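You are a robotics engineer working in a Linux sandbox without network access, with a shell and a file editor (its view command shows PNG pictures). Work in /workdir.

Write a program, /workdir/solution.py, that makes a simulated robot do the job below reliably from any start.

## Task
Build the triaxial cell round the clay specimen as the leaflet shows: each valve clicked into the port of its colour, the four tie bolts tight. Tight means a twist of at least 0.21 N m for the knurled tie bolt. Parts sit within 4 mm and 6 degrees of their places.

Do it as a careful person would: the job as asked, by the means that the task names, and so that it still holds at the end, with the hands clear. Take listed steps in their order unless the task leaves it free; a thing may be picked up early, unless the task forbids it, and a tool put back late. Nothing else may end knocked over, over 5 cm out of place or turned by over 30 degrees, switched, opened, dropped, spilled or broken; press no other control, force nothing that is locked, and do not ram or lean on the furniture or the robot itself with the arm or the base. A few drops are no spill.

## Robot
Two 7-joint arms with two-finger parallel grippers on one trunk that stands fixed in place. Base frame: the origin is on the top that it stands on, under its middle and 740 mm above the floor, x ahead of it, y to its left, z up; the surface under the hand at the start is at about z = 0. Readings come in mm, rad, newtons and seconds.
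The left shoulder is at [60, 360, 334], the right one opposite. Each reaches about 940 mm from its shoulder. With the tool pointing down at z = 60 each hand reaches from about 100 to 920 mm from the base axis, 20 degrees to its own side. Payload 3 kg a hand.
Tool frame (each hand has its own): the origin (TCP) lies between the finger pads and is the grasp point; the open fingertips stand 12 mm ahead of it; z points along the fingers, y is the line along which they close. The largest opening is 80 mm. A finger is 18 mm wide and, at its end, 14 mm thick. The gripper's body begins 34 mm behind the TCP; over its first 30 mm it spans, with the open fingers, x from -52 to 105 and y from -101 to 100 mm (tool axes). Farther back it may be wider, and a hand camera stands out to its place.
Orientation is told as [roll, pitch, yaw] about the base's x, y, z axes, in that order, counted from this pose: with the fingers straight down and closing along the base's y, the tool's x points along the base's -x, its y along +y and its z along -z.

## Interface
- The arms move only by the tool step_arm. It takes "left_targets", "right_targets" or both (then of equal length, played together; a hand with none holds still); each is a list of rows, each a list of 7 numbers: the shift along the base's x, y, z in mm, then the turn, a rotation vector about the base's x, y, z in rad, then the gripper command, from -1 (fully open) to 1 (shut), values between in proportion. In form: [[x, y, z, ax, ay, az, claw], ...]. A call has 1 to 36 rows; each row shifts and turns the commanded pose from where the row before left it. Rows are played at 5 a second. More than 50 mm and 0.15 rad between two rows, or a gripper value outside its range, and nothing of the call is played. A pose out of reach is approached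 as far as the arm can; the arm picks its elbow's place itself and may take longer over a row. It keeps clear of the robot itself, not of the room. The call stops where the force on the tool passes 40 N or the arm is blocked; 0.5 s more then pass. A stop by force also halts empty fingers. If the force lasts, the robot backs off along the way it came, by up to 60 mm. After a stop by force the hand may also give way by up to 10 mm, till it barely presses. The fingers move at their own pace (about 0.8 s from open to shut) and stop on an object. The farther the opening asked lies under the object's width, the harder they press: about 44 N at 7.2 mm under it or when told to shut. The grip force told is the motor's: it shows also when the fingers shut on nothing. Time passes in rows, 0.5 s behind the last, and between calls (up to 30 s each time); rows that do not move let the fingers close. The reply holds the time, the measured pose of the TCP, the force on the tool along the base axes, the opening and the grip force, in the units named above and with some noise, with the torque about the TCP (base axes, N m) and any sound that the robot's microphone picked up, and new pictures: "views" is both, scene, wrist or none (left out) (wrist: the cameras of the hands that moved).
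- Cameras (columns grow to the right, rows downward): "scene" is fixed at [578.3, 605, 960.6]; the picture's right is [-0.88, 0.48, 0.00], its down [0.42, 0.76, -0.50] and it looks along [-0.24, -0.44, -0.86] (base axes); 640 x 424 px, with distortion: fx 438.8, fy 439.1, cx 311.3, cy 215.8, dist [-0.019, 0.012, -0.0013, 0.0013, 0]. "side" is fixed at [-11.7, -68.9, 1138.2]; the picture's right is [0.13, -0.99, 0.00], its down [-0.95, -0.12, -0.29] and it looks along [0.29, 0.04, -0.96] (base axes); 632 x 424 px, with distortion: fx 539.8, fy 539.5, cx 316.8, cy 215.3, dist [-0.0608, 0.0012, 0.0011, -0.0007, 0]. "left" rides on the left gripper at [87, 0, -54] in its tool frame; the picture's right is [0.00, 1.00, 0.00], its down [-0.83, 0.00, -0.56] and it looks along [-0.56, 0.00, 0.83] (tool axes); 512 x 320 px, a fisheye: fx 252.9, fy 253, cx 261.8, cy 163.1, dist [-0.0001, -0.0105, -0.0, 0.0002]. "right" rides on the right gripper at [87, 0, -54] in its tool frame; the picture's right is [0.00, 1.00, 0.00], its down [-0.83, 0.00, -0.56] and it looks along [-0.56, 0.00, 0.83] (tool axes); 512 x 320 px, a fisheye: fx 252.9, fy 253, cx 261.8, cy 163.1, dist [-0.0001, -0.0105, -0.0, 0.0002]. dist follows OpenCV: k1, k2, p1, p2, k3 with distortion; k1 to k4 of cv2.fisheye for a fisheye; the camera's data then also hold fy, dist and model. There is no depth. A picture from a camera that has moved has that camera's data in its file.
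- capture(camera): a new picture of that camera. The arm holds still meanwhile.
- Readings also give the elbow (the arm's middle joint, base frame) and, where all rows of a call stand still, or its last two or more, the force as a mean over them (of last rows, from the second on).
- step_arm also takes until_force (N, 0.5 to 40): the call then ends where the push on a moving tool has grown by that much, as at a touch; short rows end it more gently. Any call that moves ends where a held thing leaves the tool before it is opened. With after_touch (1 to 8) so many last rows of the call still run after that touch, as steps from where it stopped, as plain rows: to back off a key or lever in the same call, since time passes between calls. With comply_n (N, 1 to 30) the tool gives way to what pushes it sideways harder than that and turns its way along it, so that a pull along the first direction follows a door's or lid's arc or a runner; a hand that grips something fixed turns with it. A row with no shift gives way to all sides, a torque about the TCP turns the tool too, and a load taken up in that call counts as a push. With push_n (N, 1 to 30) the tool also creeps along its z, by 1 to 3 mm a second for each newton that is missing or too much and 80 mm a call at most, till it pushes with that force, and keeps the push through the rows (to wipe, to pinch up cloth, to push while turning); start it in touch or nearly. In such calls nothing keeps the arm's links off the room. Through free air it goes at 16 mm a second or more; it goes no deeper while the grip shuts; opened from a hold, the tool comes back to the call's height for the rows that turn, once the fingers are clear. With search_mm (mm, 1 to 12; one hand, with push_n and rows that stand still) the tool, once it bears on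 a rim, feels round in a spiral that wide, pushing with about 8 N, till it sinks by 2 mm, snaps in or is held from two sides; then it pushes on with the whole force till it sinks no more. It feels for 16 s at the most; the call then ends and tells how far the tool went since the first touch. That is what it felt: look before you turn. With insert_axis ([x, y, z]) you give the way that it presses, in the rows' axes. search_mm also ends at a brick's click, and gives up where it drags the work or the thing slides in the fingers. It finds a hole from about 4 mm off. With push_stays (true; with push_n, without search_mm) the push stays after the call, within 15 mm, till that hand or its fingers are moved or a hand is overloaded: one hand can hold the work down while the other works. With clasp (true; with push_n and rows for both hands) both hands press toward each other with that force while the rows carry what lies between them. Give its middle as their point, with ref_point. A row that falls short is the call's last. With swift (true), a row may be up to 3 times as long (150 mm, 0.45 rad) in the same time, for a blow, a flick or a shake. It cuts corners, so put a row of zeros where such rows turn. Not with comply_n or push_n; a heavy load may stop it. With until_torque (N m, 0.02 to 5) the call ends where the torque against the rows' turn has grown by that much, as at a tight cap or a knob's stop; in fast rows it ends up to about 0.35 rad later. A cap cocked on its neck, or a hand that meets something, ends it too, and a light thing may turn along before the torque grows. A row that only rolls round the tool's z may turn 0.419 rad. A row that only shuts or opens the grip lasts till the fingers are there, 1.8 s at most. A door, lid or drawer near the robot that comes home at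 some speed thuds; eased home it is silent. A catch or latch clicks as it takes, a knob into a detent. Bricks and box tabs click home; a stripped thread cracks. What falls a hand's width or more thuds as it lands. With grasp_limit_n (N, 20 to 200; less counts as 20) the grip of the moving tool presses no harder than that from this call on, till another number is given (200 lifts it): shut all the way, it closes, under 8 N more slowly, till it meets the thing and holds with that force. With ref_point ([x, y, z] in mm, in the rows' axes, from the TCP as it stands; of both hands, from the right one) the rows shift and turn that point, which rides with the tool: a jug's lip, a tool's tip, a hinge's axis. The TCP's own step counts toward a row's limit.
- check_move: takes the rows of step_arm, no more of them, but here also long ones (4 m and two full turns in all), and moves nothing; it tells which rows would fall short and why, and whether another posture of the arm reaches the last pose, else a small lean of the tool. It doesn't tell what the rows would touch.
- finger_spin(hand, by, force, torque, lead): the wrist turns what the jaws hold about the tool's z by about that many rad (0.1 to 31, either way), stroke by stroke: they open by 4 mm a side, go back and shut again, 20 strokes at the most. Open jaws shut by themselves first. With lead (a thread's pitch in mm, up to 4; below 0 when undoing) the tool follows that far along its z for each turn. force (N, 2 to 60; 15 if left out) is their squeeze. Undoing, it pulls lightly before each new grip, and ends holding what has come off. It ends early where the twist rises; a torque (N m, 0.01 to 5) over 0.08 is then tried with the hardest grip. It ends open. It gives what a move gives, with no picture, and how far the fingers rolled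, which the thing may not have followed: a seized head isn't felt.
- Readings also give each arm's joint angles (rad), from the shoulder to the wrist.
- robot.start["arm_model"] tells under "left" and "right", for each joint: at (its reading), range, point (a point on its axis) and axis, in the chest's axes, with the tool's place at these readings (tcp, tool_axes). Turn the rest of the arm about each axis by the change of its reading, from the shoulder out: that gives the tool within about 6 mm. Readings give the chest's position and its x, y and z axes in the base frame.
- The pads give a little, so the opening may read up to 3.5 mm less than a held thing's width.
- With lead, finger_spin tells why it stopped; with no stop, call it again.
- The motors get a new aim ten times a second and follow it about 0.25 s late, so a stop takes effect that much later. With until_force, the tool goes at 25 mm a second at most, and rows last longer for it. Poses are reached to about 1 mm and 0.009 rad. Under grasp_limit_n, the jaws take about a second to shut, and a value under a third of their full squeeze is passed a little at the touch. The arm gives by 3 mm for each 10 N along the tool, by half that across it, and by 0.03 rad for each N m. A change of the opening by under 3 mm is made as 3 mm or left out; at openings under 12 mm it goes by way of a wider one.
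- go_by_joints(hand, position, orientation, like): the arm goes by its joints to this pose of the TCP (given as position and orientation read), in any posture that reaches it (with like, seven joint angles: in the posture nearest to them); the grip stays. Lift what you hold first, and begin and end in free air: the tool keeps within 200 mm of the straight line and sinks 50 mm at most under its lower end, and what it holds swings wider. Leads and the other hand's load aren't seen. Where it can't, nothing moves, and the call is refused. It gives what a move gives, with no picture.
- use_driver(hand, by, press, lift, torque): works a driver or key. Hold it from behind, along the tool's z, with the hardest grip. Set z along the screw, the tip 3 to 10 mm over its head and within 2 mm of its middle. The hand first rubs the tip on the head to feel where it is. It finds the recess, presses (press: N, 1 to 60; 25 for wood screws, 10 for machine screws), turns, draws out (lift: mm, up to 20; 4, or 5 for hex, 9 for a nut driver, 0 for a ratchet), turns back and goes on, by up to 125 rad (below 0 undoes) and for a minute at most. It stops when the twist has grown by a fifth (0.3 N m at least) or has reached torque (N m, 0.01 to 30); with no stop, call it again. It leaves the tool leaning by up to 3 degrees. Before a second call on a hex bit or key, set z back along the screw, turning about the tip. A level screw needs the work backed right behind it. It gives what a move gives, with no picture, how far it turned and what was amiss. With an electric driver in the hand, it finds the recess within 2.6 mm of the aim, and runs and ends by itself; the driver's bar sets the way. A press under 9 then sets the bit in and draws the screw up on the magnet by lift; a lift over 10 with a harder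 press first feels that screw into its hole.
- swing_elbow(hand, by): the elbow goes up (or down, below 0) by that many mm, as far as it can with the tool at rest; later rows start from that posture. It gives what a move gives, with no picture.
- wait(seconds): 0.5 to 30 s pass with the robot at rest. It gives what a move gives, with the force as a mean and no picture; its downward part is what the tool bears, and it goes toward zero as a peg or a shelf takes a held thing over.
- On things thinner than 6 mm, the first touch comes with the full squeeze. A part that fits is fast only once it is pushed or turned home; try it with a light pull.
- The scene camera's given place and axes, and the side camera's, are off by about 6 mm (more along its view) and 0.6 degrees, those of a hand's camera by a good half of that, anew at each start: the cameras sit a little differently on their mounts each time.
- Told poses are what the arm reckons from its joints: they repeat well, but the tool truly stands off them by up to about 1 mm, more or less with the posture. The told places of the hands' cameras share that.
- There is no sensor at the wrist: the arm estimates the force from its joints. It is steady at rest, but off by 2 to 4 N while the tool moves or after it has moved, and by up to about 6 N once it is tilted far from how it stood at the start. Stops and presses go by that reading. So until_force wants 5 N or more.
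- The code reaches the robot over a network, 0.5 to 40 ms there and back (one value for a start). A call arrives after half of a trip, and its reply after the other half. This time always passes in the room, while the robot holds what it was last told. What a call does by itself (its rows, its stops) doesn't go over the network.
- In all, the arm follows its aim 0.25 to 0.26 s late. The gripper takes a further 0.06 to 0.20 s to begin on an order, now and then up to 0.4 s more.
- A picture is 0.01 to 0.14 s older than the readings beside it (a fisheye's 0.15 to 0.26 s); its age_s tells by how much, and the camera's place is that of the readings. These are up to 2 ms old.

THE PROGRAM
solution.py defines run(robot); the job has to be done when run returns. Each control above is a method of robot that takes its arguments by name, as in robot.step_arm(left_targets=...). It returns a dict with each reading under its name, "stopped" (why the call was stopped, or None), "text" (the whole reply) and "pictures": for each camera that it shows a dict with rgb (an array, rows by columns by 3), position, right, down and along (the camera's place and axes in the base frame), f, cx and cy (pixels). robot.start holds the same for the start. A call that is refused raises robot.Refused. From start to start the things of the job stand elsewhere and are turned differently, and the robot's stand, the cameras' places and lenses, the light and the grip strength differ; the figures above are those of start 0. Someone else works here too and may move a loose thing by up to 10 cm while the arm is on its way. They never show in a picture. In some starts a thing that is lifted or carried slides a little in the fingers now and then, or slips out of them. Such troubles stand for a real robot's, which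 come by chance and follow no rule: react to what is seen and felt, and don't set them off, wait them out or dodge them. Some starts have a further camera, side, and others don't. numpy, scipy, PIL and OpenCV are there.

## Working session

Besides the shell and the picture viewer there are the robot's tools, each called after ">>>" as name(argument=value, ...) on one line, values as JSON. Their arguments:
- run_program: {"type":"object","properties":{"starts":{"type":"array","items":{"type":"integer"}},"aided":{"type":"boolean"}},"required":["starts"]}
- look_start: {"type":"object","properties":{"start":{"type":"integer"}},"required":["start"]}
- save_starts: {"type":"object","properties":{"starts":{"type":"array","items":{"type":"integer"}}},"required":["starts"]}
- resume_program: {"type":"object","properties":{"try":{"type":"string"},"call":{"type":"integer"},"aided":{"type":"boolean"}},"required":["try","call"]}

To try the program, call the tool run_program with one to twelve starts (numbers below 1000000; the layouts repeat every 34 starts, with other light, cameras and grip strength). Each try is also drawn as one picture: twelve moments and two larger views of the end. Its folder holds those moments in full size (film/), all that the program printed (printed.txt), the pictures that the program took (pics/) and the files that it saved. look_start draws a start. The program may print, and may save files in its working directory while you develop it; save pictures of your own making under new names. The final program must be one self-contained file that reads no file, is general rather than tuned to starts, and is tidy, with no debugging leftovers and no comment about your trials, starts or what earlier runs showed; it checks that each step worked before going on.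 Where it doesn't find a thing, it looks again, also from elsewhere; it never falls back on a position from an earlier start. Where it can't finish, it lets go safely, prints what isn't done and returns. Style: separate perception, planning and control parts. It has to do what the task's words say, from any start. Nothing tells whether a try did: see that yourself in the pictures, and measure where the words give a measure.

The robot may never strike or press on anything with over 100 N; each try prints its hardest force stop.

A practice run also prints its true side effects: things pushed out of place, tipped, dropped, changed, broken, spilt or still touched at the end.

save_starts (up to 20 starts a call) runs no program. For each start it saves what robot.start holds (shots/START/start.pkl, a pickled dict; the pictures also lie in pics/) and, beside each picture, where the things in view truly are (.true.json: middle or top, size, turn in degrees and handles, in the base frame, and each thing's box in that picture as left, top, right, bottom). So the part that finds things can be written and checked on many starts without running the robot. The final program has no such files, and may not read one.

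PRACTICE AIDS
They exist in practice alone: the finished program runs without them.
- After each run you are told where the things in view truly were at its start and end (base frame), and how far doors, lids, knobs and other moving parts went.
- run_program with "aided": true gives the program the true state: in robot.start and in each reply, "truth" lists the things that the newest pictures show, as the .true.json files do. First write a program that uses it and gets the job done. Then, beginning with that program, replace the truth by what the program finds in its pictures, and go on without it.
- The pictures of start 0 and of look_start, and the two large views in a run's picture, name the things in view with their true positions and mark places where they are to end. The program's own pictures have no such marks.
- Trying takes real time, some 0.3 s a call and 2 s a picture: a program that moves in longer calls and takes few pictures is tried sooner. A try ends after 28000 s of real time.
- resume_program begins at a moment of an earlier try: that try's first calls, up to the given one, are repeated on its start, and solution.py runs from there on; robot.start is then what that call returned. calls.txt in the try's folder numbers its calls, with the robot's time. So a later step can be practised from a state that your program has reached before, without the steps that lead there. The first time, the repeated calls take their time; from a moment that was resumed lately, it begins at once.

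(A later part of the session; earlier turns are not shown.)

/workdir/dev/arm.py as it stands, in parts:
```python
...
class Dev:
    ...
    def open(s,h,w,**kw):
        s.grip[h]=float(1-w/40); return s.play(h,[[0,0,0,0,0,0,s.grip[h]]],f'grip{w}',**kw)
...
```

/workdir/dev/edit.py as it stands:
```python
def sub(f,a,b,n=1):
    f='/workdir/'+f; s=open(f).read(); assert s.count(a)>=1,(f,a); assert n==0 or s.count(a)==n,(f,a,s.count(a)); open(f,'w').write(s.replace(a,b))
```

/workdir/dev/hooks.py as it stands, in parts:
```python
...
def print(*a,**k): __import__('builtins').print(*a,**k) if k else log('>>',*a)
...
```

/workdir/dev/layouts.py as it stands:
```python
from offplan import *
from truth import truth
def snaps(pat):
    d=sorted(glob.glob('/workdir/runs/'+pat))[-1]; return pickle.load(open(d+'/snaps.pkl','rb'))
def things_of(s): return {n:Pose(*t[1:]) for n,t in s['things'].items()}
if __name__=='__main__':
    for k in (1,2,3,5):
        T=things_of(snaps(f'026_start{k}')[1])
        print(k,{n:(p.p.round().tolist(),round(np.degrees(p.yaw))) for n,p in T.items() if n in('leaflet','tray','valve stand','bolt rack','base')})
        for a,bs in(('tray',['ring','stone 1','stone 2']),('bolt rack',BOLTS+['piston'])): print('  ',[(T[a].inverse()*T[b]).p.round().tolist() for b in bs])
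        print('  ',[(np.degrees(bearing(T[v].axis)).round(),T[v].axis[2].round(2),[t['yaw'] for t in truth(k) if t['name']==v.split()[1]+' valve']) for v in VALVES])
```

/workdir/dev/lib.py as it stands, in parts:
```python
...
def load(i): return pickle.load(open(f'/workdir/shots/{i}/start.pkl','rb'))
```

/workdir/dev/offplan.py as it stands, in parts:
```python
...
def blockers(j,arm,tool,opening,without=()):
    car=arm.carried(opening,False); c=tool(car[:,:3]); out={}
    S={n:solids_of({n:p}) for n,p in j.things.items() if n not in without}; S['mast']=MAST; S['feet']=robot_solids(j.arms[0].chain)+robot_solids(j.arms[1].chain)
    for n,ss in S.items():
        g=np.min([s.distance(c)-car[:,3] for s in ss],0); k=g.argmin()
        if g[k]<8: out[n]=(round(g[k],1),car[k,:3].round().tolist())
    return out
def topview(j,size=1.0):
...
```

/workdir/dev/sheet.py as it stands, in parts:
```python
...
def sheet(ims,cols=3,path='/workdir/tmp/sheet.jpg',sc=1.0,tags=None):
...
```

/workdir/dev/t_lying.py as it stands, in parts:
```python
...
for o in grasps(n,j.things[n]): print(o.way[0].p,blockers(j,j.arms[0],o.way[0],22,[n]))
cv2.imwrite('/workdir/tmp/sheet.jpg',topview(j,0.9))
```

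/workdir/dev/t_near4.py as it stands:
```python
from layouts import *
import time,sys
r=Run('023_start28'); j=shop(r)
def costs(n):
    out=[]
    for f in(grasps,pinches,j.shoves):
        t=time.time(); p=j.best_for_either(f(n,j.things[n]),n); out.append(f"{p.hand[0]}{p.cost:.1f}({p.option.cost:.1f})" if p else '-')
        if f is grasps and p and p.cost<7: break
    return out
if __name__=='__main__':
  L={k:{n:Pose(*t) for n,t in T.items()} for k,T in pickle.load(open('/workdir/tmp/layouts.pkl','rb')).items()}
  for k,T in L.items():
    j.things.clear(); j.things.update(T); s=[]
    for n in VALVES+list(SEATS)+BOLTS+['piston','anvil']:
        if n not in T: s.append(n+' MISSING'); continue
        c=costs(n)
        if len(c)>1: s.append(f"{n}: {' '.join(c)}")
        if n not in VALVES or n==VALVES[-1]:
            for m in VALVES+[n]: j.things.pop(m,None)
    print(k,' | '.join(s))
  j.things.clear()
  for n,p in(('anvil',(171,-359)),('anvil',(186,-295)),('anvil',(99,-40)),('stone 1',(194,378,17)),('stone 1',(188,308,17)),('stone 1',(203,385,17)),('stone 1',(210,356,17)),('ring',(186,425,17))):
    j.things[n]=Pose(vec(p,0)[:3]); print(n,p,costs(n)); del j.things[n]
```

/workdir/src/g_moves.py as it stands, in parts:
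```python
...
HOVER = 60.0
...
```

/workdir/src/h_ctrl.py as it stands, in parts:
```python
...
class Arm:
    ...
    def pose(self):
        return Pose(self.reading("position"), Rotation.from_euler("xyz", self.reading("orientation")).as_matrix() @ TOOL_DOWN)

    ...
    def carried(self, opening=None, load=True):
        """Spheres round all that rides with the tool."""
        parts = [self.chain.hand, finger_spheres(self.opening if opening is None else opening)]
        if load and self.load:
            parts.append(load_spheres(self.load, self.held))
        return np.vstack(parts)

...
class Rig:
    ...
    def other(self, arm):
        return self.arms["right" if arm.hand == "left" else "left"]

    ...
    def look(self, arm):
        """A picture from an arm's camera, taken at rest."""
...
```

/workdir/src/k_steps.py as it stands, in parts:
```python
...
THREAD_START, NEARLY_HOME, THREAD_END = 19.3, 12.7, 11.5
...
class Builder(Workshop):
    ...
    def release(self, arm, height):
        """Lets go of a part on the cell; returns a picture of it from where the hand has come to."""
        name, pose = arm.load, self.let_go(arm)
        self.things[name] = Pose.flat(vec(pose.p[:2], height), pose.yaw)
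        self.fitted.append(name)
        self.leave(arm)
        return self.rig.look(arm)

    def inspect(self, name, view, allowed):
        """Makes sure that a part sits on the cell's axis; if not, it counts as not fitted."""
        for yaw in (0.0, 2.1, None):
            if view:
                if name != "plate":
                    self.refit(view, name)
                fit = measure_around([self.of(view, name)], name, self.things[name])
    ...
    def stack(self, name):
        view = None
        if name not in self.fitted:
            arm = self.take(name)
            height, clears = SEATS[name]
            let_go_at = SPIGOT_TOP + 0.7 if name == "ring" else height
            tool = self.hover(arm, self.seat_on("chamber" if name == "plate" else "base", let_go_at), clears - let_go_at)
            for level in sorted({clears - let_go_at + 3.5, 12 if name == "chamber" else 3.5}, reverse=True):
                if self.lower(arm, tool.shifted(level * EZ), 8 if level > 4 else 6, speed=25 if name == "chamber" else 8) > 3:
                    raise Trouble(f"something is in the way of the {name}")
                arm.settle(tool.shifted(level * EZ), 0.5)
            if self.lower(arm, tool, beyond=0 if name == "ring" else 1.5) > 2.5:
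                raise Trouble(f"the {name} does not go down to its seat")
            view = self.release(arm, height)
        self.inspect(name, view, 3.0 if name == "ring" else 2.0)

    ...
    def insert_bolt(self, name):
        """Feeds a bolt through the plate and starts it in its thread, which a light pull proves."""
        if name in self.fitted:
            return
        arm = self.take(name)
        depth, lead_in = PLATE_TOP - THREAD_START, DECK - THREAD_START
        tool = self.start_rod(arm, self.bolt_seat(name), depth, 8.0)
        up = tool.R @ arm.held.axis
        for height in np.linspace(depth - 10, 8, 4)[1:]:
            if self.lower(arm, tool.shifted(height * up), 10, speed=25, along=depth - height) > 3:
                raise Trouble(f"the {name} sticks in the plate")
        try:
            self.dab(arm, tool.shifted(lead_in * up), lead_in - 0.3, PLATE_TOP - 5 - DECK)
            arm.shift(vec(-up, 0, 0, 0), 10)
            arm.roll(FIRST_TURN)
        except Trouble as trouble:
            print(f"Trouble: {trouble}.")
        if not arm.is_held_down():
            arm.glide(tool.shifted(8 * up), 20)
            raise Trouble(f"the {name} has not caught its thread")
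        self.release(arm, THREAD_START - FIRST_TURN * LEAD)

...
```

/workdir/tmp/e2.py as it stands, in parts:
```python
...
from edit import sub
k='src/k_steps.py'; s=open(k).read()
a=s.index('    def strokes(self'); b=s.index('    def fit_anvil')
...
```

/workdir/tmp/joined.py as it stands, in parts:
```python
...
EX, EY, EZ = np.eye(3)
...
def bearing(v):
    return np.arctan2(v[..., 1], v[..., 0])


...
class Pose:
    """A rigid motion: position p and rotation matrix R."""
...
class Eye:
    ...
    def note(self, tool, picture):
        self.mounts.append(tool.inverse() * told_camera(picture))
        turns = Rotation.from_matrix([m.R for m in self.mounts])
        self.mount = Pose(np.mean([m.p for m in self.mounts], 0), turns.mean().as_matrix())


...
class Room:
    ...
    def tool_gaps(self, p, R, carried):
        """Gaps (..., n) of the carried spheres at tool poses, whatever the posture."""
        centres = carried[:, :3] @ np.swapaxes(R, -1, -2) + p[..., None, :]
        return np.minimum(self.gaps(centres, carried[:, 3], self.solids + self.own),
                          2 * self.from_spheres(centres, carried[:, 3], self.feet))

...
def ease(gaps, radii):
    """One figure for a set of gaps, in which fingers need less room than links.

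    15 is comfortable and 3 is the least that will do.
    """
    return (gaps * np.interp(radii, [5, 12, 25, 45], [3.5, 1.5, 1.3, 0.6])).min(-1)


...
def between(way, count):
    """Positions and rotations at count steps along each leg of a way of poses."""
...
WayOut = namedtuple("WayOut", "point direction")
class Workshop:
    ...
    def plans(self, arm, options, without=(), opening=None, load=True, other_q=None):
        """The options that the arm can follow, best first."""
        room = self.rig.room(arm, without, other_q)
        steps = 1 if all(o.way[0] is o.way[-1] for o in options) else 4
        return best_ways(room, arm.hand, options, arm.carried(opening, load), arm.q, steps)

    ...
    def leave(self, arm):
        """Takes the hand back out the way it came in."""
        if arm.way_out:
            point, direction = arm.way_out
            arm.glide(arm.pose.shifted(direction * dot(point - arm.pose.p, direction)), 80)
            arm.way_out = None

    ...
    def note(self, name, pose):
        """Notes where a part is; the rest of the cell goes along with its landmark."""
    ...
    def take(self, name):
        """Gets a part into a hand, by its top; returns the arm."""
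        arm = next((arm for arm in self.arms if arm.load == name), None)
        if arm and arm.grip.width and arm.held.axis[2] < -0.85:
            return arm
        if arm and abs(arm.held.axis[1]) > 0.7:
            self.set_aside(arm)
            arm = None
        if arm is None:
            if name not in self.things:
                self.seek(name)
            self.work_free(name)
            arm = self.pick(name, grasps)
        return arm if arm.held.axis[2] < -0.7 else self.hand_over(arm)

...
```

```bash
cd /workdir/dev; cat > /tmp/e1.py <<'E'
import sys; sys.path.insert(0,'/workdir/dev')
from edit import sub
K='src/k_steps.py'
sub(K,'''        """Lets go of a part on the cell; returns a picture of it from where the hand has come to."""''','''        """Lets go of a part that is fitted at that height."""''')
sub(K,'''        self.leave(arm)
        return self.rig.look(arm)

    def inspect(self, name, view, allowed):
        """Makes sure that a part sits on the cell's axis; if not, it counts as not fitted."""
''','''        self.leave(arm)

    def inspect(self, name, arm, allowed):
        """Makes sure that a part sits on the cell's axis; if not, it counts as not fitted.

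        The first look is taken by the arm that has just set it there, if there is one.
        """
        view = arm and self.rig.look(arm)
''')
sub(K,'''        view = None
        if name not in self.fitted:''','''        arm = None
        if name not in self.fitted:''',2)
sub(K,"view = self.release(arm, height)","self.release(arm, height)",2)
sub(K,"self.inspect(name, view, 3.0","self.inspect(name, arm, 3.0",2)
sub(K,'''        self.release(arm, THREAD_START - FIRST''','''        arm.way_out = WayOut(arm.pose.p + HOVER * EZ, EZ)
        self.release(arm, THREAD_START - FIRST''')
E
python3 /tmp/e1.py; cat > t_lay.py <<'E'
from t_near4 import *
L={k:{n:Pose(*t) for n,t in T.items()} for k,T in pickle.load(open('/workdir/tmp/layouts.pkl','rb')).items()}
def why(k,n,f,top=4):
    j.things.clear(); j.things.update(L[k]); O=f(n,j.things[n]); arm=j.arms[0]; res=[]
    room=j.rig.room(arm,[n],j.parked['right'])
    for o in O:
        car=arm.carried(o.note.opening,False); p,R=between(o.way,4); e=ease(room.tool_gaps(p,R,car),car[:,3]).min(); res.append(e)
    res=np.array(res); print(k,n,j.things[n].p,len(O),(res>3).sum())
    for i in np.argsort(-res)[:top]:
        t=O[i].way[-2]; print('   ',round(res[i],1),t.p,'yaw',np.degrees(bearing(t.R[:,1])-np.pi/2).round(),'tilt',np.arcsin(t.R[2,0]).round(2),'lean',np.arcsin(t.R[2,1]).round(2),{a:(float(b[0]),b[1]) for a,b in blockers(j,arm,t,O[i].note.opening,[n]).items()},[[round(float(p.cost),1) for p in j.plans(a,[O[i]],[n],O[i].note.opening,other_q=j.parked[j.rig.other(a).hand])] for a in j.arms])
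if __name__=='__main__':
    ims=[]
    for k in(4,7,0,12,25,10):
        j.things.clear(); j.things.update(L[k]); im=topview(j,0.8)[100:,150:-100].copy(); cv2.putText(im,str(k),(10,30),0,1,(0,0,0)); ims.append(cv2.resize(im,None,fx=0.8,fy=0.8))
    cv2.imwrite('/workdir/tmp/sheet.jpg',np.vstack([np.hstack(ims[i:i+2]) for i in(0,2,4)]))
E
python3 t_lay.py
```

```text
(no output)
```

View /workdir/tmp/sheet.jpg

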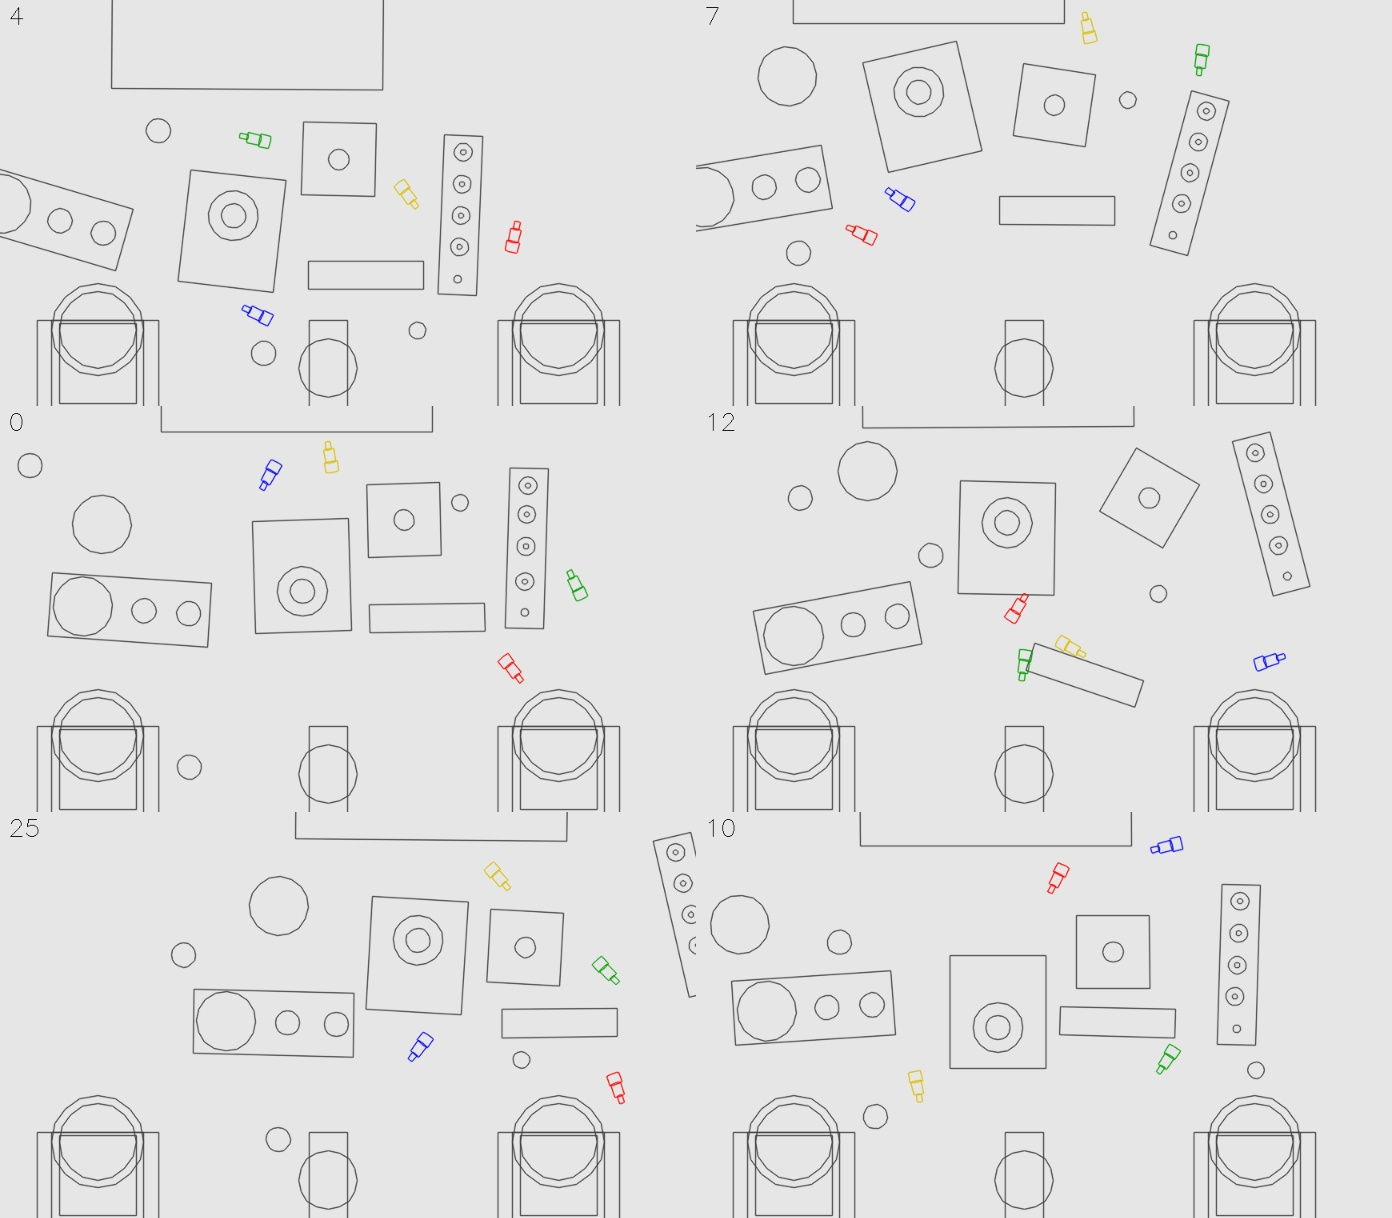

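```bash
cd /workdir/dev; cat > t_lay2.py <<'E'
from t_lay import *
why(7,'specimen',grasps); why(4,'valve red',pinches); why(4,'valve red',j.shoves); why(0,'valve red',pinches); why(0,'valve red',j.shoves); why(12,'valve blue',pinches); why(12,'valve blue',j.shoves); why(25,'valve red',pinches); why(25,'valve red',j.shoves); why(10,'anvil',pinches);  why(10,'anvil',j.shoves)
E
python3 t_lay2.py | cut -c1-260
```

```text
7 specimen [179.47 352.17   0.  ] 264 0
    2.5 [179.47 352.17  62.  ] yaw -180.0 tilt -0.75 lean 0.0 {'stone 2': (1.8, [92.0, 4.0, -60.0])} [[], []]
    2.5 [179.47 352.17  62.  ] yaw -195.0 tilt -0.75 lean 0.0 {'stone 2': (1.8, [92.0, -4.0, -60.0])} [[], []]
    -0.9 [179.47 352.17  62.  ] yaw -180.0 tilt -0.6 lean 0.0 {} [[], []]
    -3.9 [179.47 352.17  62.  ] yaw -195.0 tilt -0.6 lean 0.0 {} [[], []]
4 valve red [ 228.01 -296.2     7.21] 2155 0
    2.6 [ 228.97 -304.84   16.48] yaw -43.0 tilt 0.7 lean 0.0 {'bolt rack': (1.1, [12.0, 94.0, -42.0])} [[], []]
    1.3 [ 226.99 -304.04   16.48] yaw -43.0 tilt 0.7 lean 0.0 {'bolt rack': (0.6, [12.0, 94.0, -42.0])} [[], []]
    -0.2 [ 225.18 -303.05   16.48] yaw -43.0 tilt 0.7 lean 0.0 {'bolt rack': (-0.1, [12.0, 94.0, -42.0])} [[], []]
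    -1.7 [ 223.37 -302.07   16.48] yaw -43.0 tilt 0.7 lean 0.0 {'bolt rack': (-0.7, [12.0, 94.0, -42.0])} [[], []]
4 valve red [ 228.01 -296.2     7.21] 960 0
    0.5 [ 221.   -282.94   13.5 ] yaw 75.0 tilt 0.0 lean 0.0 {'bolt rack': (5.2, [-41.0, 8.0, -55.0])} [[], []]
    -1.7 [ 212.27 -302.15   13.5 ] yaw -120.0 tilt 0.0 lean 0.0 {'bolt rack': (4.6, [12.0, -94.0, -42.0]), 'bolt 2': (-1.2, [92.0, -4.0, -60.0]), 'bolt 4': (7.5, [92.0, 4.0, -60.0])} [[], []]
    -3.3 [ 215.27 -296.96   13.5 ] yaw -120.0 tilt 0.0 lean 0.0 {'bolt rack': (-0.0, [12.0, -94.0, -42.0]), 'bolt 2': (-1.2, [92.0, -4.0, -60.0]), 'bolt 4': (2.5, [92.0, 4.0, -60.0])} [[], []]
    -8.2 [ 212.07 -303.1    13.5 ] yaw -150.0 tilt 0.0 lean 0.0 {'bolt rack': (-3.5, [-12.0, -94.0, -42.0]), 'bolt 1': (4.0, [12.0, -94.0, -42.0])} [[], []]
0 valve red [ 144.65 -302.06    7.21] 2155 0
    -2.9 [ 174.84 -279.68   15.62] yaw -163.0 tilt -0.3 lean 0.0 {'bolt rack': (0.3, [12.0, 69.0, -42.0]), 'valve stand': (6.9, [92.0, -4.0, -60.0]), 'piston': (2.5, [0.0, 46.0, -126.0])} [[], []]
    -3.7 [ 176.66 -278.78   15.62] yaw -163.0 tilt -0.3 lean 0.0 {'bolt rack': (-1.6, [12.0, 69.0, -42.0]), 'valve stand': (7.5, [92.0, -4.0, -60.0]), 'piston': (0.9, [0.0, 46.0, -126.0])} [[], []]
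    -7.9 [ 178.47 -277.87   15.62] yaw -163.0 tilt -0.3 lean 0.0 {'bolt rack': (-3.3, [12.0, 69.0, -42.0]), 'piston': (-0.7, [0.0, 46.0, -126.0])} [[], []]
    -8.9 [ 173.07 -280.75   15.62] yaw -163.0 tilt -0.3 lean 0.0 {'bolt rack': (2.3, [12.0, 69.0, -42.0]), 'valve stand': (6.4, [92.0, -4.0, -60.0]), 'piston': (4.1, [0.0, 46.0, -126.0])} [[], []]
0 valve red [ 144.65 -302.06    7.21] 960 1
    7.5 [ 167.01 -259.68   15.62] yaw -165.0 tilt -0.3 lean 0.0 {'bolt rack': (5.4, [12.0, 94.0, -42.0]), 'valve stand': (5.8, [92.0, -4.0, -60.0]), 'piston': (5.7, [0.0, 70.0, -126.0])} [[14.2], [16.0]]
    0.5 [ 161.5  -262.3    15.62] yaw -165.0 tilt -0.3 lean 0.0 {'valve stand': (5.8, [92.0, 4.0, -60.0])} [[], []]
    -2.2 [ 172.13 -255.62   15.62] yaw -165.0 tilt -0.3 lean 0.0 {'bolt rack': (-0.9, [12.0, 94.0, -42.0]), 'valve stand': (6.5, [92.0, -4.0, -60.0]), 'piston': (0.6, [0.0, 70.0, -126.0])} [[], []]
    -5.2 [ 180.23 -260.1    15.62] yaw -180.0 tilt -0.3 lean 0.0 {'bolt rack': (-3.7, [92.0, 4.0, -60.0]), 'piston': (7.5, [0.0, 46.0, -126.0])} [[], []]
12 valve blue [ 183.93 -407.02    7.21] 2155 4
    10.3 [ 188.54 -401.46   16.27] yaw -223.0 tilt -0.47 lean 0.0 {'piston': (7.9, [0.0, -74.0, -126.0])} [[], []]
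    7.8 [ 189.49 -403.38   16.27] yaw -223.0 tilt -0.47 lean 0.0 {'piston': (6.0, [0.0, -74.0, -126.0])} [[], []]
    7.5 [ 187.42 -399.73   16.27] yaw -223.0 tilt -0.47 lean 0.0 {} [[], []]
    5.3 [ 190.6  -405.11   16.27] yaw -223.0 tilt -0.47 lean 0.0 {'piston': (4.1, [0.0, -74.0, -126.0])} [[], []]
12 valve blue [ 183.93 -407.02    7.21] 960 1
    12.9 [ 181.   -418.5    16.27] yaw -210.0 tilt -0.47 lean 0.0 {} [[], []]
    -0.3 [ 180.11 -408.05   16.27] yaw -210.0 tilt -0.47 lean 0.0 {'bolt rack': (2.0, [92.0, -4.0, -60.0])} [[], []]
    -4.4 [ 193.22 -366.21   16.27] yaw -165.0 tilt -0.47 lean 0.0 {} [[], []]
    -12.6 [ 185.43 -371.17   16.27] yaw -180.0 tilt -0.47 lean 0.0 {'bolt rack': (-8.9, [92.0, 4.0, -60.0])} [[], []]
25 valve red [ 120.48 -459.73    7.21] 2155 8
    15.1 [ 148.38 -462.14   16.27] yaw -241.0 tilt -0.47 lean 0.0 {} [[], []]
    11.7 [ 149.04 -458.56   16.27] yaw -231.0 tilt -0.47 lean 0.0 {} [[], []]
    11.3 [ 146.35 -463.15   16.27] yaw -251.0 tilt -0.47 lean 0.0 {} [[], []]
    9.4 [ 147.57 -460.3    16.27] yaw -241.0 tilt -0.47 lean 0.0 {} [[], []]
25 valve red [ 120.48 -459.73    7.21] 960 19
    36.0 [ 152.37 -471.11   16.27] yaw -195.0 tilt -0.47 lean 0.0 {} [[], []]
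    32.1 [ 148.6  -470.48   16.27] yaw -210.0 tilt -0.47 lean 0.0 {} [[], []]
    31.1 [ 153.79 -473.48   16.27] yaw -210.0 tilt -0.47 lean 0.0 {} [[], []]
    31.1 [ 141.14 -476.51   16.27] yaw -240.0 tilt -0.47 lean 0.0 {} [[], []]
10 anvil [ 171.55 -362.86    0.  ] 144 0
    -29.9 [ 174.82 -363.74   23.45] yaw -195.0 tilt -0.6 lean 0.0 {'bolt rack': (-7.7, [12.0, -19.0, -42.0]), 'bolt 2': (1.4, [0.0, -50.0, -126.0]), 'piston': (-22.5, [0.0, -41.0, -84.0])} [[], []]
    -32.4 [ 174.93 -362.86   23.45] yaw -180.0 tilt -0.6 lean 0.0 {'bolt rack': (-23.0, [92.0, -4.0, -60.0]), 'bolt 2': (-16.2, [0.0, -0.0, -160.0]), 'piston': (-21.3, [0.0, -0.0, -122.0])} [[], []]
    -39.0 [ 176.59 -362.86   21.74] yaw 0.0 tilt 1.0 lean 0.0 {'bolt rack': (-22.2, [-41.0, 8.0, -72.0]), 'bolt 2': (-17.2, [0.0, 22.0, -126.0]), 'bolt 4': (-12.6, [0.0, -0.0, -160.0]), 'piston': (-14.2, [0.0, 20.0, -58.0])} [[], []]
    -45.9 [ 174.16 -362.86   23.9 ] yaw -180.0 tilt -0.45 lean 0.0 {'bolt rack': (-23.0, [92.0, -4.0, -60.0]), 'bolt 2': (-6.5, [0.0, -0.0, -160.0]), 'piston': (-18.1, [0.0, -0.0, -122.0])} [[], []]
10 anvil [ 171.55 -362.86    0.  ] 960 0
    -22.6 [ 179.81 -386.86   16.27] yaw -180.0 tilt -0.47 lean 0.0 {'bolt rack': (-8.0, [12.0, -31.0, -42.0]), 'bolt 2': (7.5, [0.0, -0.0, -160.0]), 'piston': (-17.4, [0.0, -50.0, -126.0])} [[], []]
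    -25.3 [ 185.81 -386.86   16.27] yaw -180.0 tilt -0.47 lean 0.0 {'bolt rack': (-10.7, [12.0, -31.0, -42.0]), 'bolt 2': (4.7, [0.0, -0.0, -160.0]), 'piston': (-17.1, [0.0, -50.0, -126.0])} [[], []]
    -28.2 [ 191.81 -386.97   16.27] yaw -180.0 tilt -0.47 lean 0.0 {'bolt rack': (-10.7, [12.0, -31.0, -42.0]), 'bolt 2': (2.5, [0.0, -0.0, -160.0]), 'piston': (-19.6, [0.0, -62.0, -84.0])} [[], []]
    -28.5 [ 188.38 -386.97   15.62] yaw -180.0 tilt -0.3 lean 0.0 {'bolt rack': (-6.8, [12.0, -31.0, -42.0]), 'piston': (-9.0, [0.0, -50.0, -126.0])} [[], []]
```

```bash
cd /workdir && ls && wc -l src/*.py && cat build.sh && cat tmp/x.py && cat tmp/r.py && cat dev/sum.sh
```

```text
__pycache__
build.sh
dev
pics
runs
shots
solution.py
src
start0
tmp
    18 src/a_head.py
   145 src/b_geom.py
    55 src/c_parts.py
   171 src/d1_view.py
   165 src/d2_looks.py
   196 src/d3_find.py
    69 src/d4_stock.py
   169 src/e_kin.py
   282 src/f_plan.py
   276 src/g_moves.py
   211 src/h_ctrl.py
   369 src/j_job.py
   385 src/k_steps.py
  2511 total
#!/bin/bash
# usage: build.sh [extra files...]  (no arguments: the final file)
cd /workdir; cat src/*.py "$@" > solution.py; python3 -m py_compile solution.py && wc -l solution.py
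traced(Workshop,'calibrate',lambda s,f,arm:f"{arm.hand} q{f.quality:.2f} {f.pose.p} {np.degrees(f.pose.yaw):.2f} {arm.eye.correction.p} {np.degrees(rotvec_of(arm.eye.correction.R))}")
traced(Workshop,'best_for_either',lambda s,p,o,n: (n,p and f"{p.hand} cost {p.cost:.1f} own {p.option.cost:.1f}"))
for n in('fit_valve','set_aside','stack','hand_over','insert_bolt','run_down','draw_tight','fit_piston','fit_anvil','seek','recover','shove'): traced(Builder,n)
traced(Builder,'draw_tight',lambda s,r,*a,**k:f'angle {r:.2f} z {s.things[a[0]].p[2]:.1f} '+str([(t['centre'],t['yaw']) for t in s.rig.reply.get('truth') or [] if t['name'].startswith('knur')]))
traced(Builder,'lower',lambda s,r,arm,tool,*a,**k:f'short {r:.1f} end off {(arm.pose(arm.held.p)-tool(arm.held.p)).round(1)} end {arm.pose(arm.held.p).round(1)}')
traced(Builder,'dab',lambda s,r,*a,**k:f'in at {r}')
traced(Arm,'is_held_down',lambda s,r:r)
traced(Arm,'wind',lambda a,r,*x:f'{r[0]:.2f} {r[1]} '+str([(t['centre'][2],t['yaw']) for t in a.rig.reply.get('truth') or [] if t['name'].startswith('knur')]))
traced(Builder,'press',lambda s,r,arm,tool,*a:f'{r} {state(arm)} short {arm.pose.p[2]-tool.p[2]:.1f}')
traced(Builder,'inspect',lambda s,r,n,view,*a:f'{n} ok')
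resume('023_start28',917.4,'tightening')
#!/bin/bash
for d in /workdir/runs/$1_start${2:-*}; do echo "--- $(basename $d) $(grep -E '\] real' $d/log.txt)"; grep -E '>> |Error|Budget' $d/log.txt | sed 's/; the commanded pose.*//; s/Trouble: //; s/ >> / /' | cut -c1-${W:-130} | head -${N:-14}; done
```

```bash
cd /workdir && cat src/g_moves.py
```

```text
# ============================================================================
# Planning: where a hand may go to look, to grasp and to put down
# ============================================================================

YAWS = np.radians(np.arange(-180, 180, 15))
SURVEY_POINTS = [(470, 60), (130, 110), (250, 260), (480, 290), (480, 540), (230, 550)]


def standing(cost, pose):
    return Option(cost, [pose, pose], None)


def parking_options(side):
    return [standing(abs(yaw - 1), Pose.tool(vec(260, side * 740, 430), side * yaw)) for yaw in (1.0, 0.7, 1.3)]


def viewing_options(eye, point, distance, yaw=0.0, insist=0.3):
    """Tool poses that aim the hand's camera at a point, best of all from straight above."""
    options = []
    for turned, tilt, farther in itertools.product(YAWS[::2], (0.6, 0.45, 0.3), (0, 50, 120)):
        sight = Pose.tool(point, yaw + turned, tilt).R @ eye.mount([0, 0, distance + farther])
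        cost = 3 * (0.6 - tilt) + insist * abs(turned) + farther / 200
        options.append(standing(cost, Pose.tool(point - sight, yaw + turned, tilt)))
    return options


def hovering_options(point, height, yaw):
    """Upright tool poses straight above a point, near that height and yaw."""
    return [standing(4 * abs(turned) + higher / 30, Pose.tool(vec(point[:2], height + higher), yaw + turned))
            for turned in (0, 0.3, -0.3, 0.6, -0.6) for higher in (0, 30, 60, 100, 150)]


# height and offset place the TCP on the part; width is what the jaws then read.
Grip = namedtuple("Grip", "height offset opening force width release lean")
GRIPS = {
    "valve": Grip(45, 0, 32, 200, 19, 28, 0.0),
    "ring": Grip(13, 43, 22, 30, 6.8, 16, 0.15),
    "stone": Grip(13, 0, 52, 30, 36.5, 46, 0.0),
    "specimen": Grip(62, 0, 52, 20, 37.8, 48, 0.75),
    "cap": Grip(16, 0, 52, 30, 37.2, 48, 0.3),
    "chamber": Grip(134, 43, 22, 200, 7, 16, 0.3),
    "plate": Grip(35, 0, 48, 200, 32, 44, 0.3),
    "bolt": Grip(184, 0, 42, 200, 27.5, 38, 0.3),
    "piston": Grip(106, 0, 28, 200, 12, 22, 0.3),
    "anvil": Grip(16, 0, 40, 30, 25.6, 36, 0.45),
}
# A part that lies or stands on its head is held low, so that the other hand can take its top.
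LOW_GRIPS = {
    "valve": Grip(19, 0, 28, 200, 15, 28, 0.0),
    "specimen": Grip(32, 0, 52, 20, 37.8, 48, 0.0),
    "cap": Grip(3, 0, 52, 30, 37.2, 48, 0.0),
    "bolt": Grip(125, 0, 22, 200, 7.5, 20, 0.0),
    "piston": Grip(58, 0, 26, 200, 11.5, 24, 0.0),
    "anvil": Grip(3, 0, 40, 30, 25.6, 36, 0.0),
}
HOVER = 60.0
FINGERTIP = 12.0


def from_above(cost, tool, lift=HOVER, note=None):
    return Option(cost, [tool, tool.shifted(lift * EZ)], note)


def tip_depth(tool):
    """How far below the TCP the fingertips' lowest corner is."""
    return FINGERTIP * abs(tool.axis[2]) + 9 * abs(tool.R[2, 0])


def off_the_table(tool):
    """The pose drawn back along the fingers until their tips clear the table."""
    return tool.shifted(max(tip_depth(tool) + 1.5 - tool.p[2], 0) * tool.axis / tool.axis[2])


def grasps(name, pose):
    """The ways to grasp a part, whether it stands, lies or stands on its head."""
    kind, upness = kind_of(name), pose.axis[2]
    if upness > 0.8:
        return upright_grasps(pose, GRIPS[kind])
    if kind not in LOW_GRIPS:
        return []
    grip = LOW_GRIPS[kind]
    if upness < -0.8:
        return upright_grasps(pose, grip._replace(height=grip.height - 4))
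    point, yaw = pose(grip.height * EZ) + 5 * EZ, bearing(pose.axis)
    return [from_above(5 * abs(askew) + 10 * abs(tilt), off_the_table(Pose.tool(point, yaw + askew, tilt)), note=grip)
            for askew in (0, 0.2, -0.2) for tilt in (0, 0.15, -0.15)]


def upright_grasps(pose, grip):
    tilts = np.arange(-5, 6) * 0.15
    lean = turn_onto(EZ, pose.axis * np.sign(pose.axis[2]))
    options = []
    for yaw, tilt, offset in itertools.product(YAWS, tilts[np.abs(tilts) < grip.lean + 0.01], sorted({grip.offset, -grip.offset})):
        R = lean @ Pose.tool(pose.p, yaw, tilt).R
        tool = off_the_table(Pose(pose(grip.height * EZ) + offset * R[:, 1], R))
        options.append(from_above(8 * abs(tilt), tool, HOVER + 15, grip))
    return options


def footprint(name, pose):
    """Points round a turned part as it is seen from above."""
    sections = TURNED[kind_of(name)]
    if abs(pose.axis[2]) > 0.8:
        return pose.p + circle(max(sections)[0], 0, 48)
    rim = [np.linspace([0, -r, z], [0, r, z], 21) for r, *ends in sections for z in ends]
    rim += [np.linspace([0, s * r, a], [0, s * r, b], 21) for r, a, b in sections for s in (1, -1)]
    return np.vstack(rim) @ [np.zeros(3), np.cross(EZ, pose.axis), pose.axis] + pose.p


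def middle_of(name, pose):
    return pose(TURNED[kind_of(name)][-1][2] / 2 * EZ)


def pinches(name, pose):
    """Any grasps of a small part that will do for taking it out of a tight corner."""
    kind = kind_of(name)
    if kind == "valve" and abs(pose.axis[2]) < 0.8:
        return lying_pinches(name, pose)
    if kind not in ("stone", "cap", "anvil") or pose.axis[2] < 0.8:
        return []
    touched = pose((TURNED[kind][0][2] - 3.5) * EZ)
    tools = [(tilt, Pose.tool(touched, yaw, tilt)) for yaw in YAWS for tilt in (-0.3, -0.45, -0.6, 0.7, 0.85, 1.0)]
    return [from_above(6 * abs(tilt), off_the_table(backed_off(tool, 6)), HOVER, GRIPS[kind]) for tilt, tool in tools]


def lying_pinches(name, pose):
    """Grasps from side to side or from end to end, wherever the pads find faces that lie opposite each other."""
    rim, centre = footprint(name, pose), middle_of(name, pose)
    options = []
    for askew in np.radians(np.arange(0, 360, 10)):
        yaw = bearing(pose.axis) + askew
        ahead, aside = heading(yaw), heading(yaw + np.pi / 2)
        x, y = (rim - centre) @ ahead, (rim - centre) @ aside
        for middle in np.arange(x.min() + 2, x.max(), 2.0):
            pad, swept = np.abs(x - middle) < 8, np.abs(x - middle) < 11
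            low, high = y[swept].min(), y[swept].max()
            first, second = x[pad & (y < y[pad].min() + 0.6)], x[pad & (y > y[pad].max() - 0.6)]
            skew = max(first.min() - second.max(), second.min() - first.max(), 0) / np.ptp(y[pad])
            if (skew < 0.35 and np.ptp(y[pad]) > 40) or (abs(wrap(askew, np.pi)) < 0.55 and np.ptp(y[pad]) > 14):
                point = centre + middle * ahead + (low + high) / 2 * aside
                opening = 6 * np.ceil((high - low + 5) / 6)
                grip = Grip(dot(point - pose.p, pose.axis), 0, opening, 30, None, opening + 3, 0)
                cost = 5 * abs(wrap(askew, np.pi / 2)) + abs(middle - 2.5 * np.cos(askew)) / 8
                options += [from_above(cost + 6 * abs(tilt), off_the_table(Pose.tool(point, yaw, tilt)), HOVER, grip)
                            for tilt in (0, 0.3, -0.3, -0.47, 0.7)]
    return options


def shoves(room, name, pose, distance=45.0):
    """Ways to push a low part along the table with one finger of the open hand, to where there is more room."""
    if kind_of(name) not in ("valve", "cap", "anvil") or pose.p[2] > 25:
        return []
    centre, grip = middle_of(name, pose) * [1, 1, 0], Grip(0, 0, 80, 0, None, 80, 0)
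    rim, options = footprint(name, pose) - centre, []
    for yaw, side in itertools.product(YAWS, (1, -1)):
        ahead, way = heading(yaw), side * heading(yaw + np.pi / 2)
        x, y = rim @ ahead, rim @ way
        open_by = room.tool_gaps(centre + distance * way, np.eye(3), np.array([[0, 0, 80, 60], [0, 0, 12, 24.0]]))
        cost = np.maximum(vec(24, 12) - open_by, 0).sum() / 8
        for off, tilt in itertools.product((0, 6, -6, 12, -12), (0, -0.3, -0.47, 0.35)):
            if (np.abs(x - off) < 5).any():
                tips = centre + off * ahead + (y[np.abs(x - off) < 11].min() - 3 + grip.opening / 2) * way
                start = off_the_table(Pose.tool(tips, yaw, tilt))
                end = start.shifted(distance * way)
                poses = [end.shifted(HOVER * EZ), end, start, start.shifted(HOVER * EZ)]
                options.append(Option(cost + abs(off) / 5 + 3 * abs(tilt), poses, grip))
    return options


def lowest_point(solids):
    return min(s.pose.p[2] - np.abs(s.pose.R[2]) @ s.half - s.rounding * norm(s.pose.R[2, :2]) for s in solids)


def free_spots(room, tool, name, held, carried):
    """Ways to put a held part down on an open stretch of table, where it is easy to grasp again."""
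    if angle_between((tool * held).axis, settled(name, tool * held).axis) > 0.2:
        tool = Pose(tool.p, turn_onto(tool.axis, -EZ) @ tool.R)
    tool = tool.shifted(-min(lowest_point(solids_of({name: tool * held})) - 0.5, tool.p[2] - tip_depth(tool) - 1.5) * EZ)
    shifts = np.vstack([circle(distance, 0, 16) for distance in (25, 50, 80, 120, 170, 240)])
    twists = np.array([vec(shift, 0, 0, yaw) for shift in shifts for yaw in (0, 0.8, -0.8, 1.6, -1.6, 3.0)])
    tools = [tool.nudged(twist) for twist in twists]
    retake = tool.inverse() * min(grasps(name, settled(name, tool * held)), key=lambda option: option.cost).way[0]
    p, R = map(np.array, zip(*((t(retake.p), t.R @ retake.R) for t in tools)))
    load = load_spheres(name, held)
    clear = np.array([room.tool_gaps(t.p, t.R, load).min() for t in tools])
    cost = crowding(ease(room.tool_gaps(p, R, carried) - 6, carried[:, 3])) + np.maximum(35 - clear, 0) / 3
    cost += norm(twists[:, :3]) / 60 + np.abs(twists[:, 5]) / 2
    return [from_above(c, t) for c, gap, t in zip(cost, clear, tools)
            if np.isfinite(c) and gap > 8 and 90 < t.p[0] < 500 and abs(t.p[1]) < 420]


def closed_on(tool, pose, grip):
    """Where a part lies in the tool frame once the jaws have shut on it and squared it."""
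    held = tool.inverse() * pose
    point = held(grip.height * EZ)
    squared = turn_onto(held.axis, EY * np.sign(held.axis[1]) if abs(held.axis[1]) > 0.7 else unit(held.axis * [1, 0, 1]))
    point[1] = np.sign(point[1]) * grip.offset
    return Pose(point - squared @ held.axis * grip.height, squared @ held.R)


def aligned(tool, held, point, axis=EZ, square_to=None):
    """The pose near that tool pose which sets a held part on a point and along an axis.

    With square_to, its sides also come parallel to that yaw.
    """
    R = turn_onto(tool.R @ held.axis, axis) @ tool.R
    if square_to is not None:
        R = turn(EZ * wrap(square_to - bearing(R @ held.R[:, 0]), np.pi / 2)) @ R
    return Pose(point - R @ held.p, R)


def screwed(tool, angle):
    """The poses that an upright tool goes through as it turns clockwise by an angle, the last one first."""
    return [tool.nudged(vec(0, 0, 0, 0, 0, -share * angle)) for share in ((1, 2 / 3, 1 / 3, 0) if angle else (0,))]


def setting_options(held, point, lift, square_to=None, twist=0.0):
    """Ways to set a held part on a point from above, and to turn it there by twist."""
    tools = [aligned(Pose.tool(point, yaw), held, point, EZ, square_to) for yaw in (YAWS if square_to is None else YAWS[::6])]
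    return [Option(0, screwed(tool, twist) + [tool.shifted(lift * EZ)], None) for tool in tools]


def backed_off(tool, by=HOVER):
    return tool.shifted(-by * tool.axis)


def offering_options(held, height, side):
    """Ways for a hand on that side to hold a part out, top first, to the other hand."""
    options = []
    best_slope = np.clip(0.8 - 0.5 * np.arctan2(held.axis[2], -held.axis[0]), 0, 0.9)
    for x, y, z, yaw, slope in itertools.product((330, 250, 410), (0, -80, 80), (300, 380, 460), (0, 0.5, -0.5), (0, -0.3)):
        tool = Pose.tool([x, y, z], yaw - side * np.pi / 2, -best_slope - slope)
        axis = tool.R @ -EX
        tool = aligned(tool, held, tool.p - height * axis, axis)
        cost = abs(x - 330) / 150 + abs(y) / 150 + (z - 300) / 60 + abs(yaw) + abs(slope)
        options.append(Option(cost, [tool, backed_off(tool)], None))
    return options


def taking_options(giver, part, grip):
    """Grasps, from its top, of a part that another tool holds low."""
    closing = unit(giver.R[:, 1] - part.axis * dot(giver.R[:, 1], part.axis))
    options = []
    for y, tilt in itertools.product((closing, -closing), (0, 0.2, -0.2, 0.4, -0.4)):
        tool = Pose(part(grip.height * EZ), turn(tilt * y) @ np.array([np.cross(y, -part.axis), y, -part.axis]).T)
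        options.append(Option(3 - 3 * dot(tool.R[:, 0], giver.axis) + 15 * abs(tilt), [tool, backed_off(tool)], grip))
    return options


def swung(pose, pivot, point, by):
    """The pose turned about a pivot, so that a point which rides with it is shifted by that much."""
    R = turn_onto(point - pivot, point + by - pivot)
    return Pose(pivot + R @ (pose.p - pivot), R @ pose.R)


def likeliest_spot(misses, spread, catch=1.0):
    """Where to try next for a hole that lies within spread (x, y) of nought and was missed at those spots."""
    spots = grid(*np.outer(spread, np.linspace(-4, 4, 33)), 0)[:, :2]
    belief = np.exp(-norm(spots / spread) ** 1.5)
    for miss in misses:
        belief *= 0.03 + ramp(norm(spots - miss), 0.6 * catch, 1.4 * catch)
    return spots[(ramp(cdist(spots, spots), 1.4 * catch, 0.6 * catch) @ belief).argmax()]


Stroke = namedtuple("Stroke", "angle opening")


def winding_options(head, angles):
    """Ways to come down on a bolt's head and to turn it by strokes."""
    options = []
    for yaw, angle in itertools.product(YAWS[::2], angles):
        way = screwed(Pose.tool(head, yaw), angle) + [Pose.tool(head + 45 * EZ, yaw)]
        options.append(Option(1.5 * (max(angles) - angle), way, Stroke(angle, GRIPS["bolt"].release)))
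    return options
```

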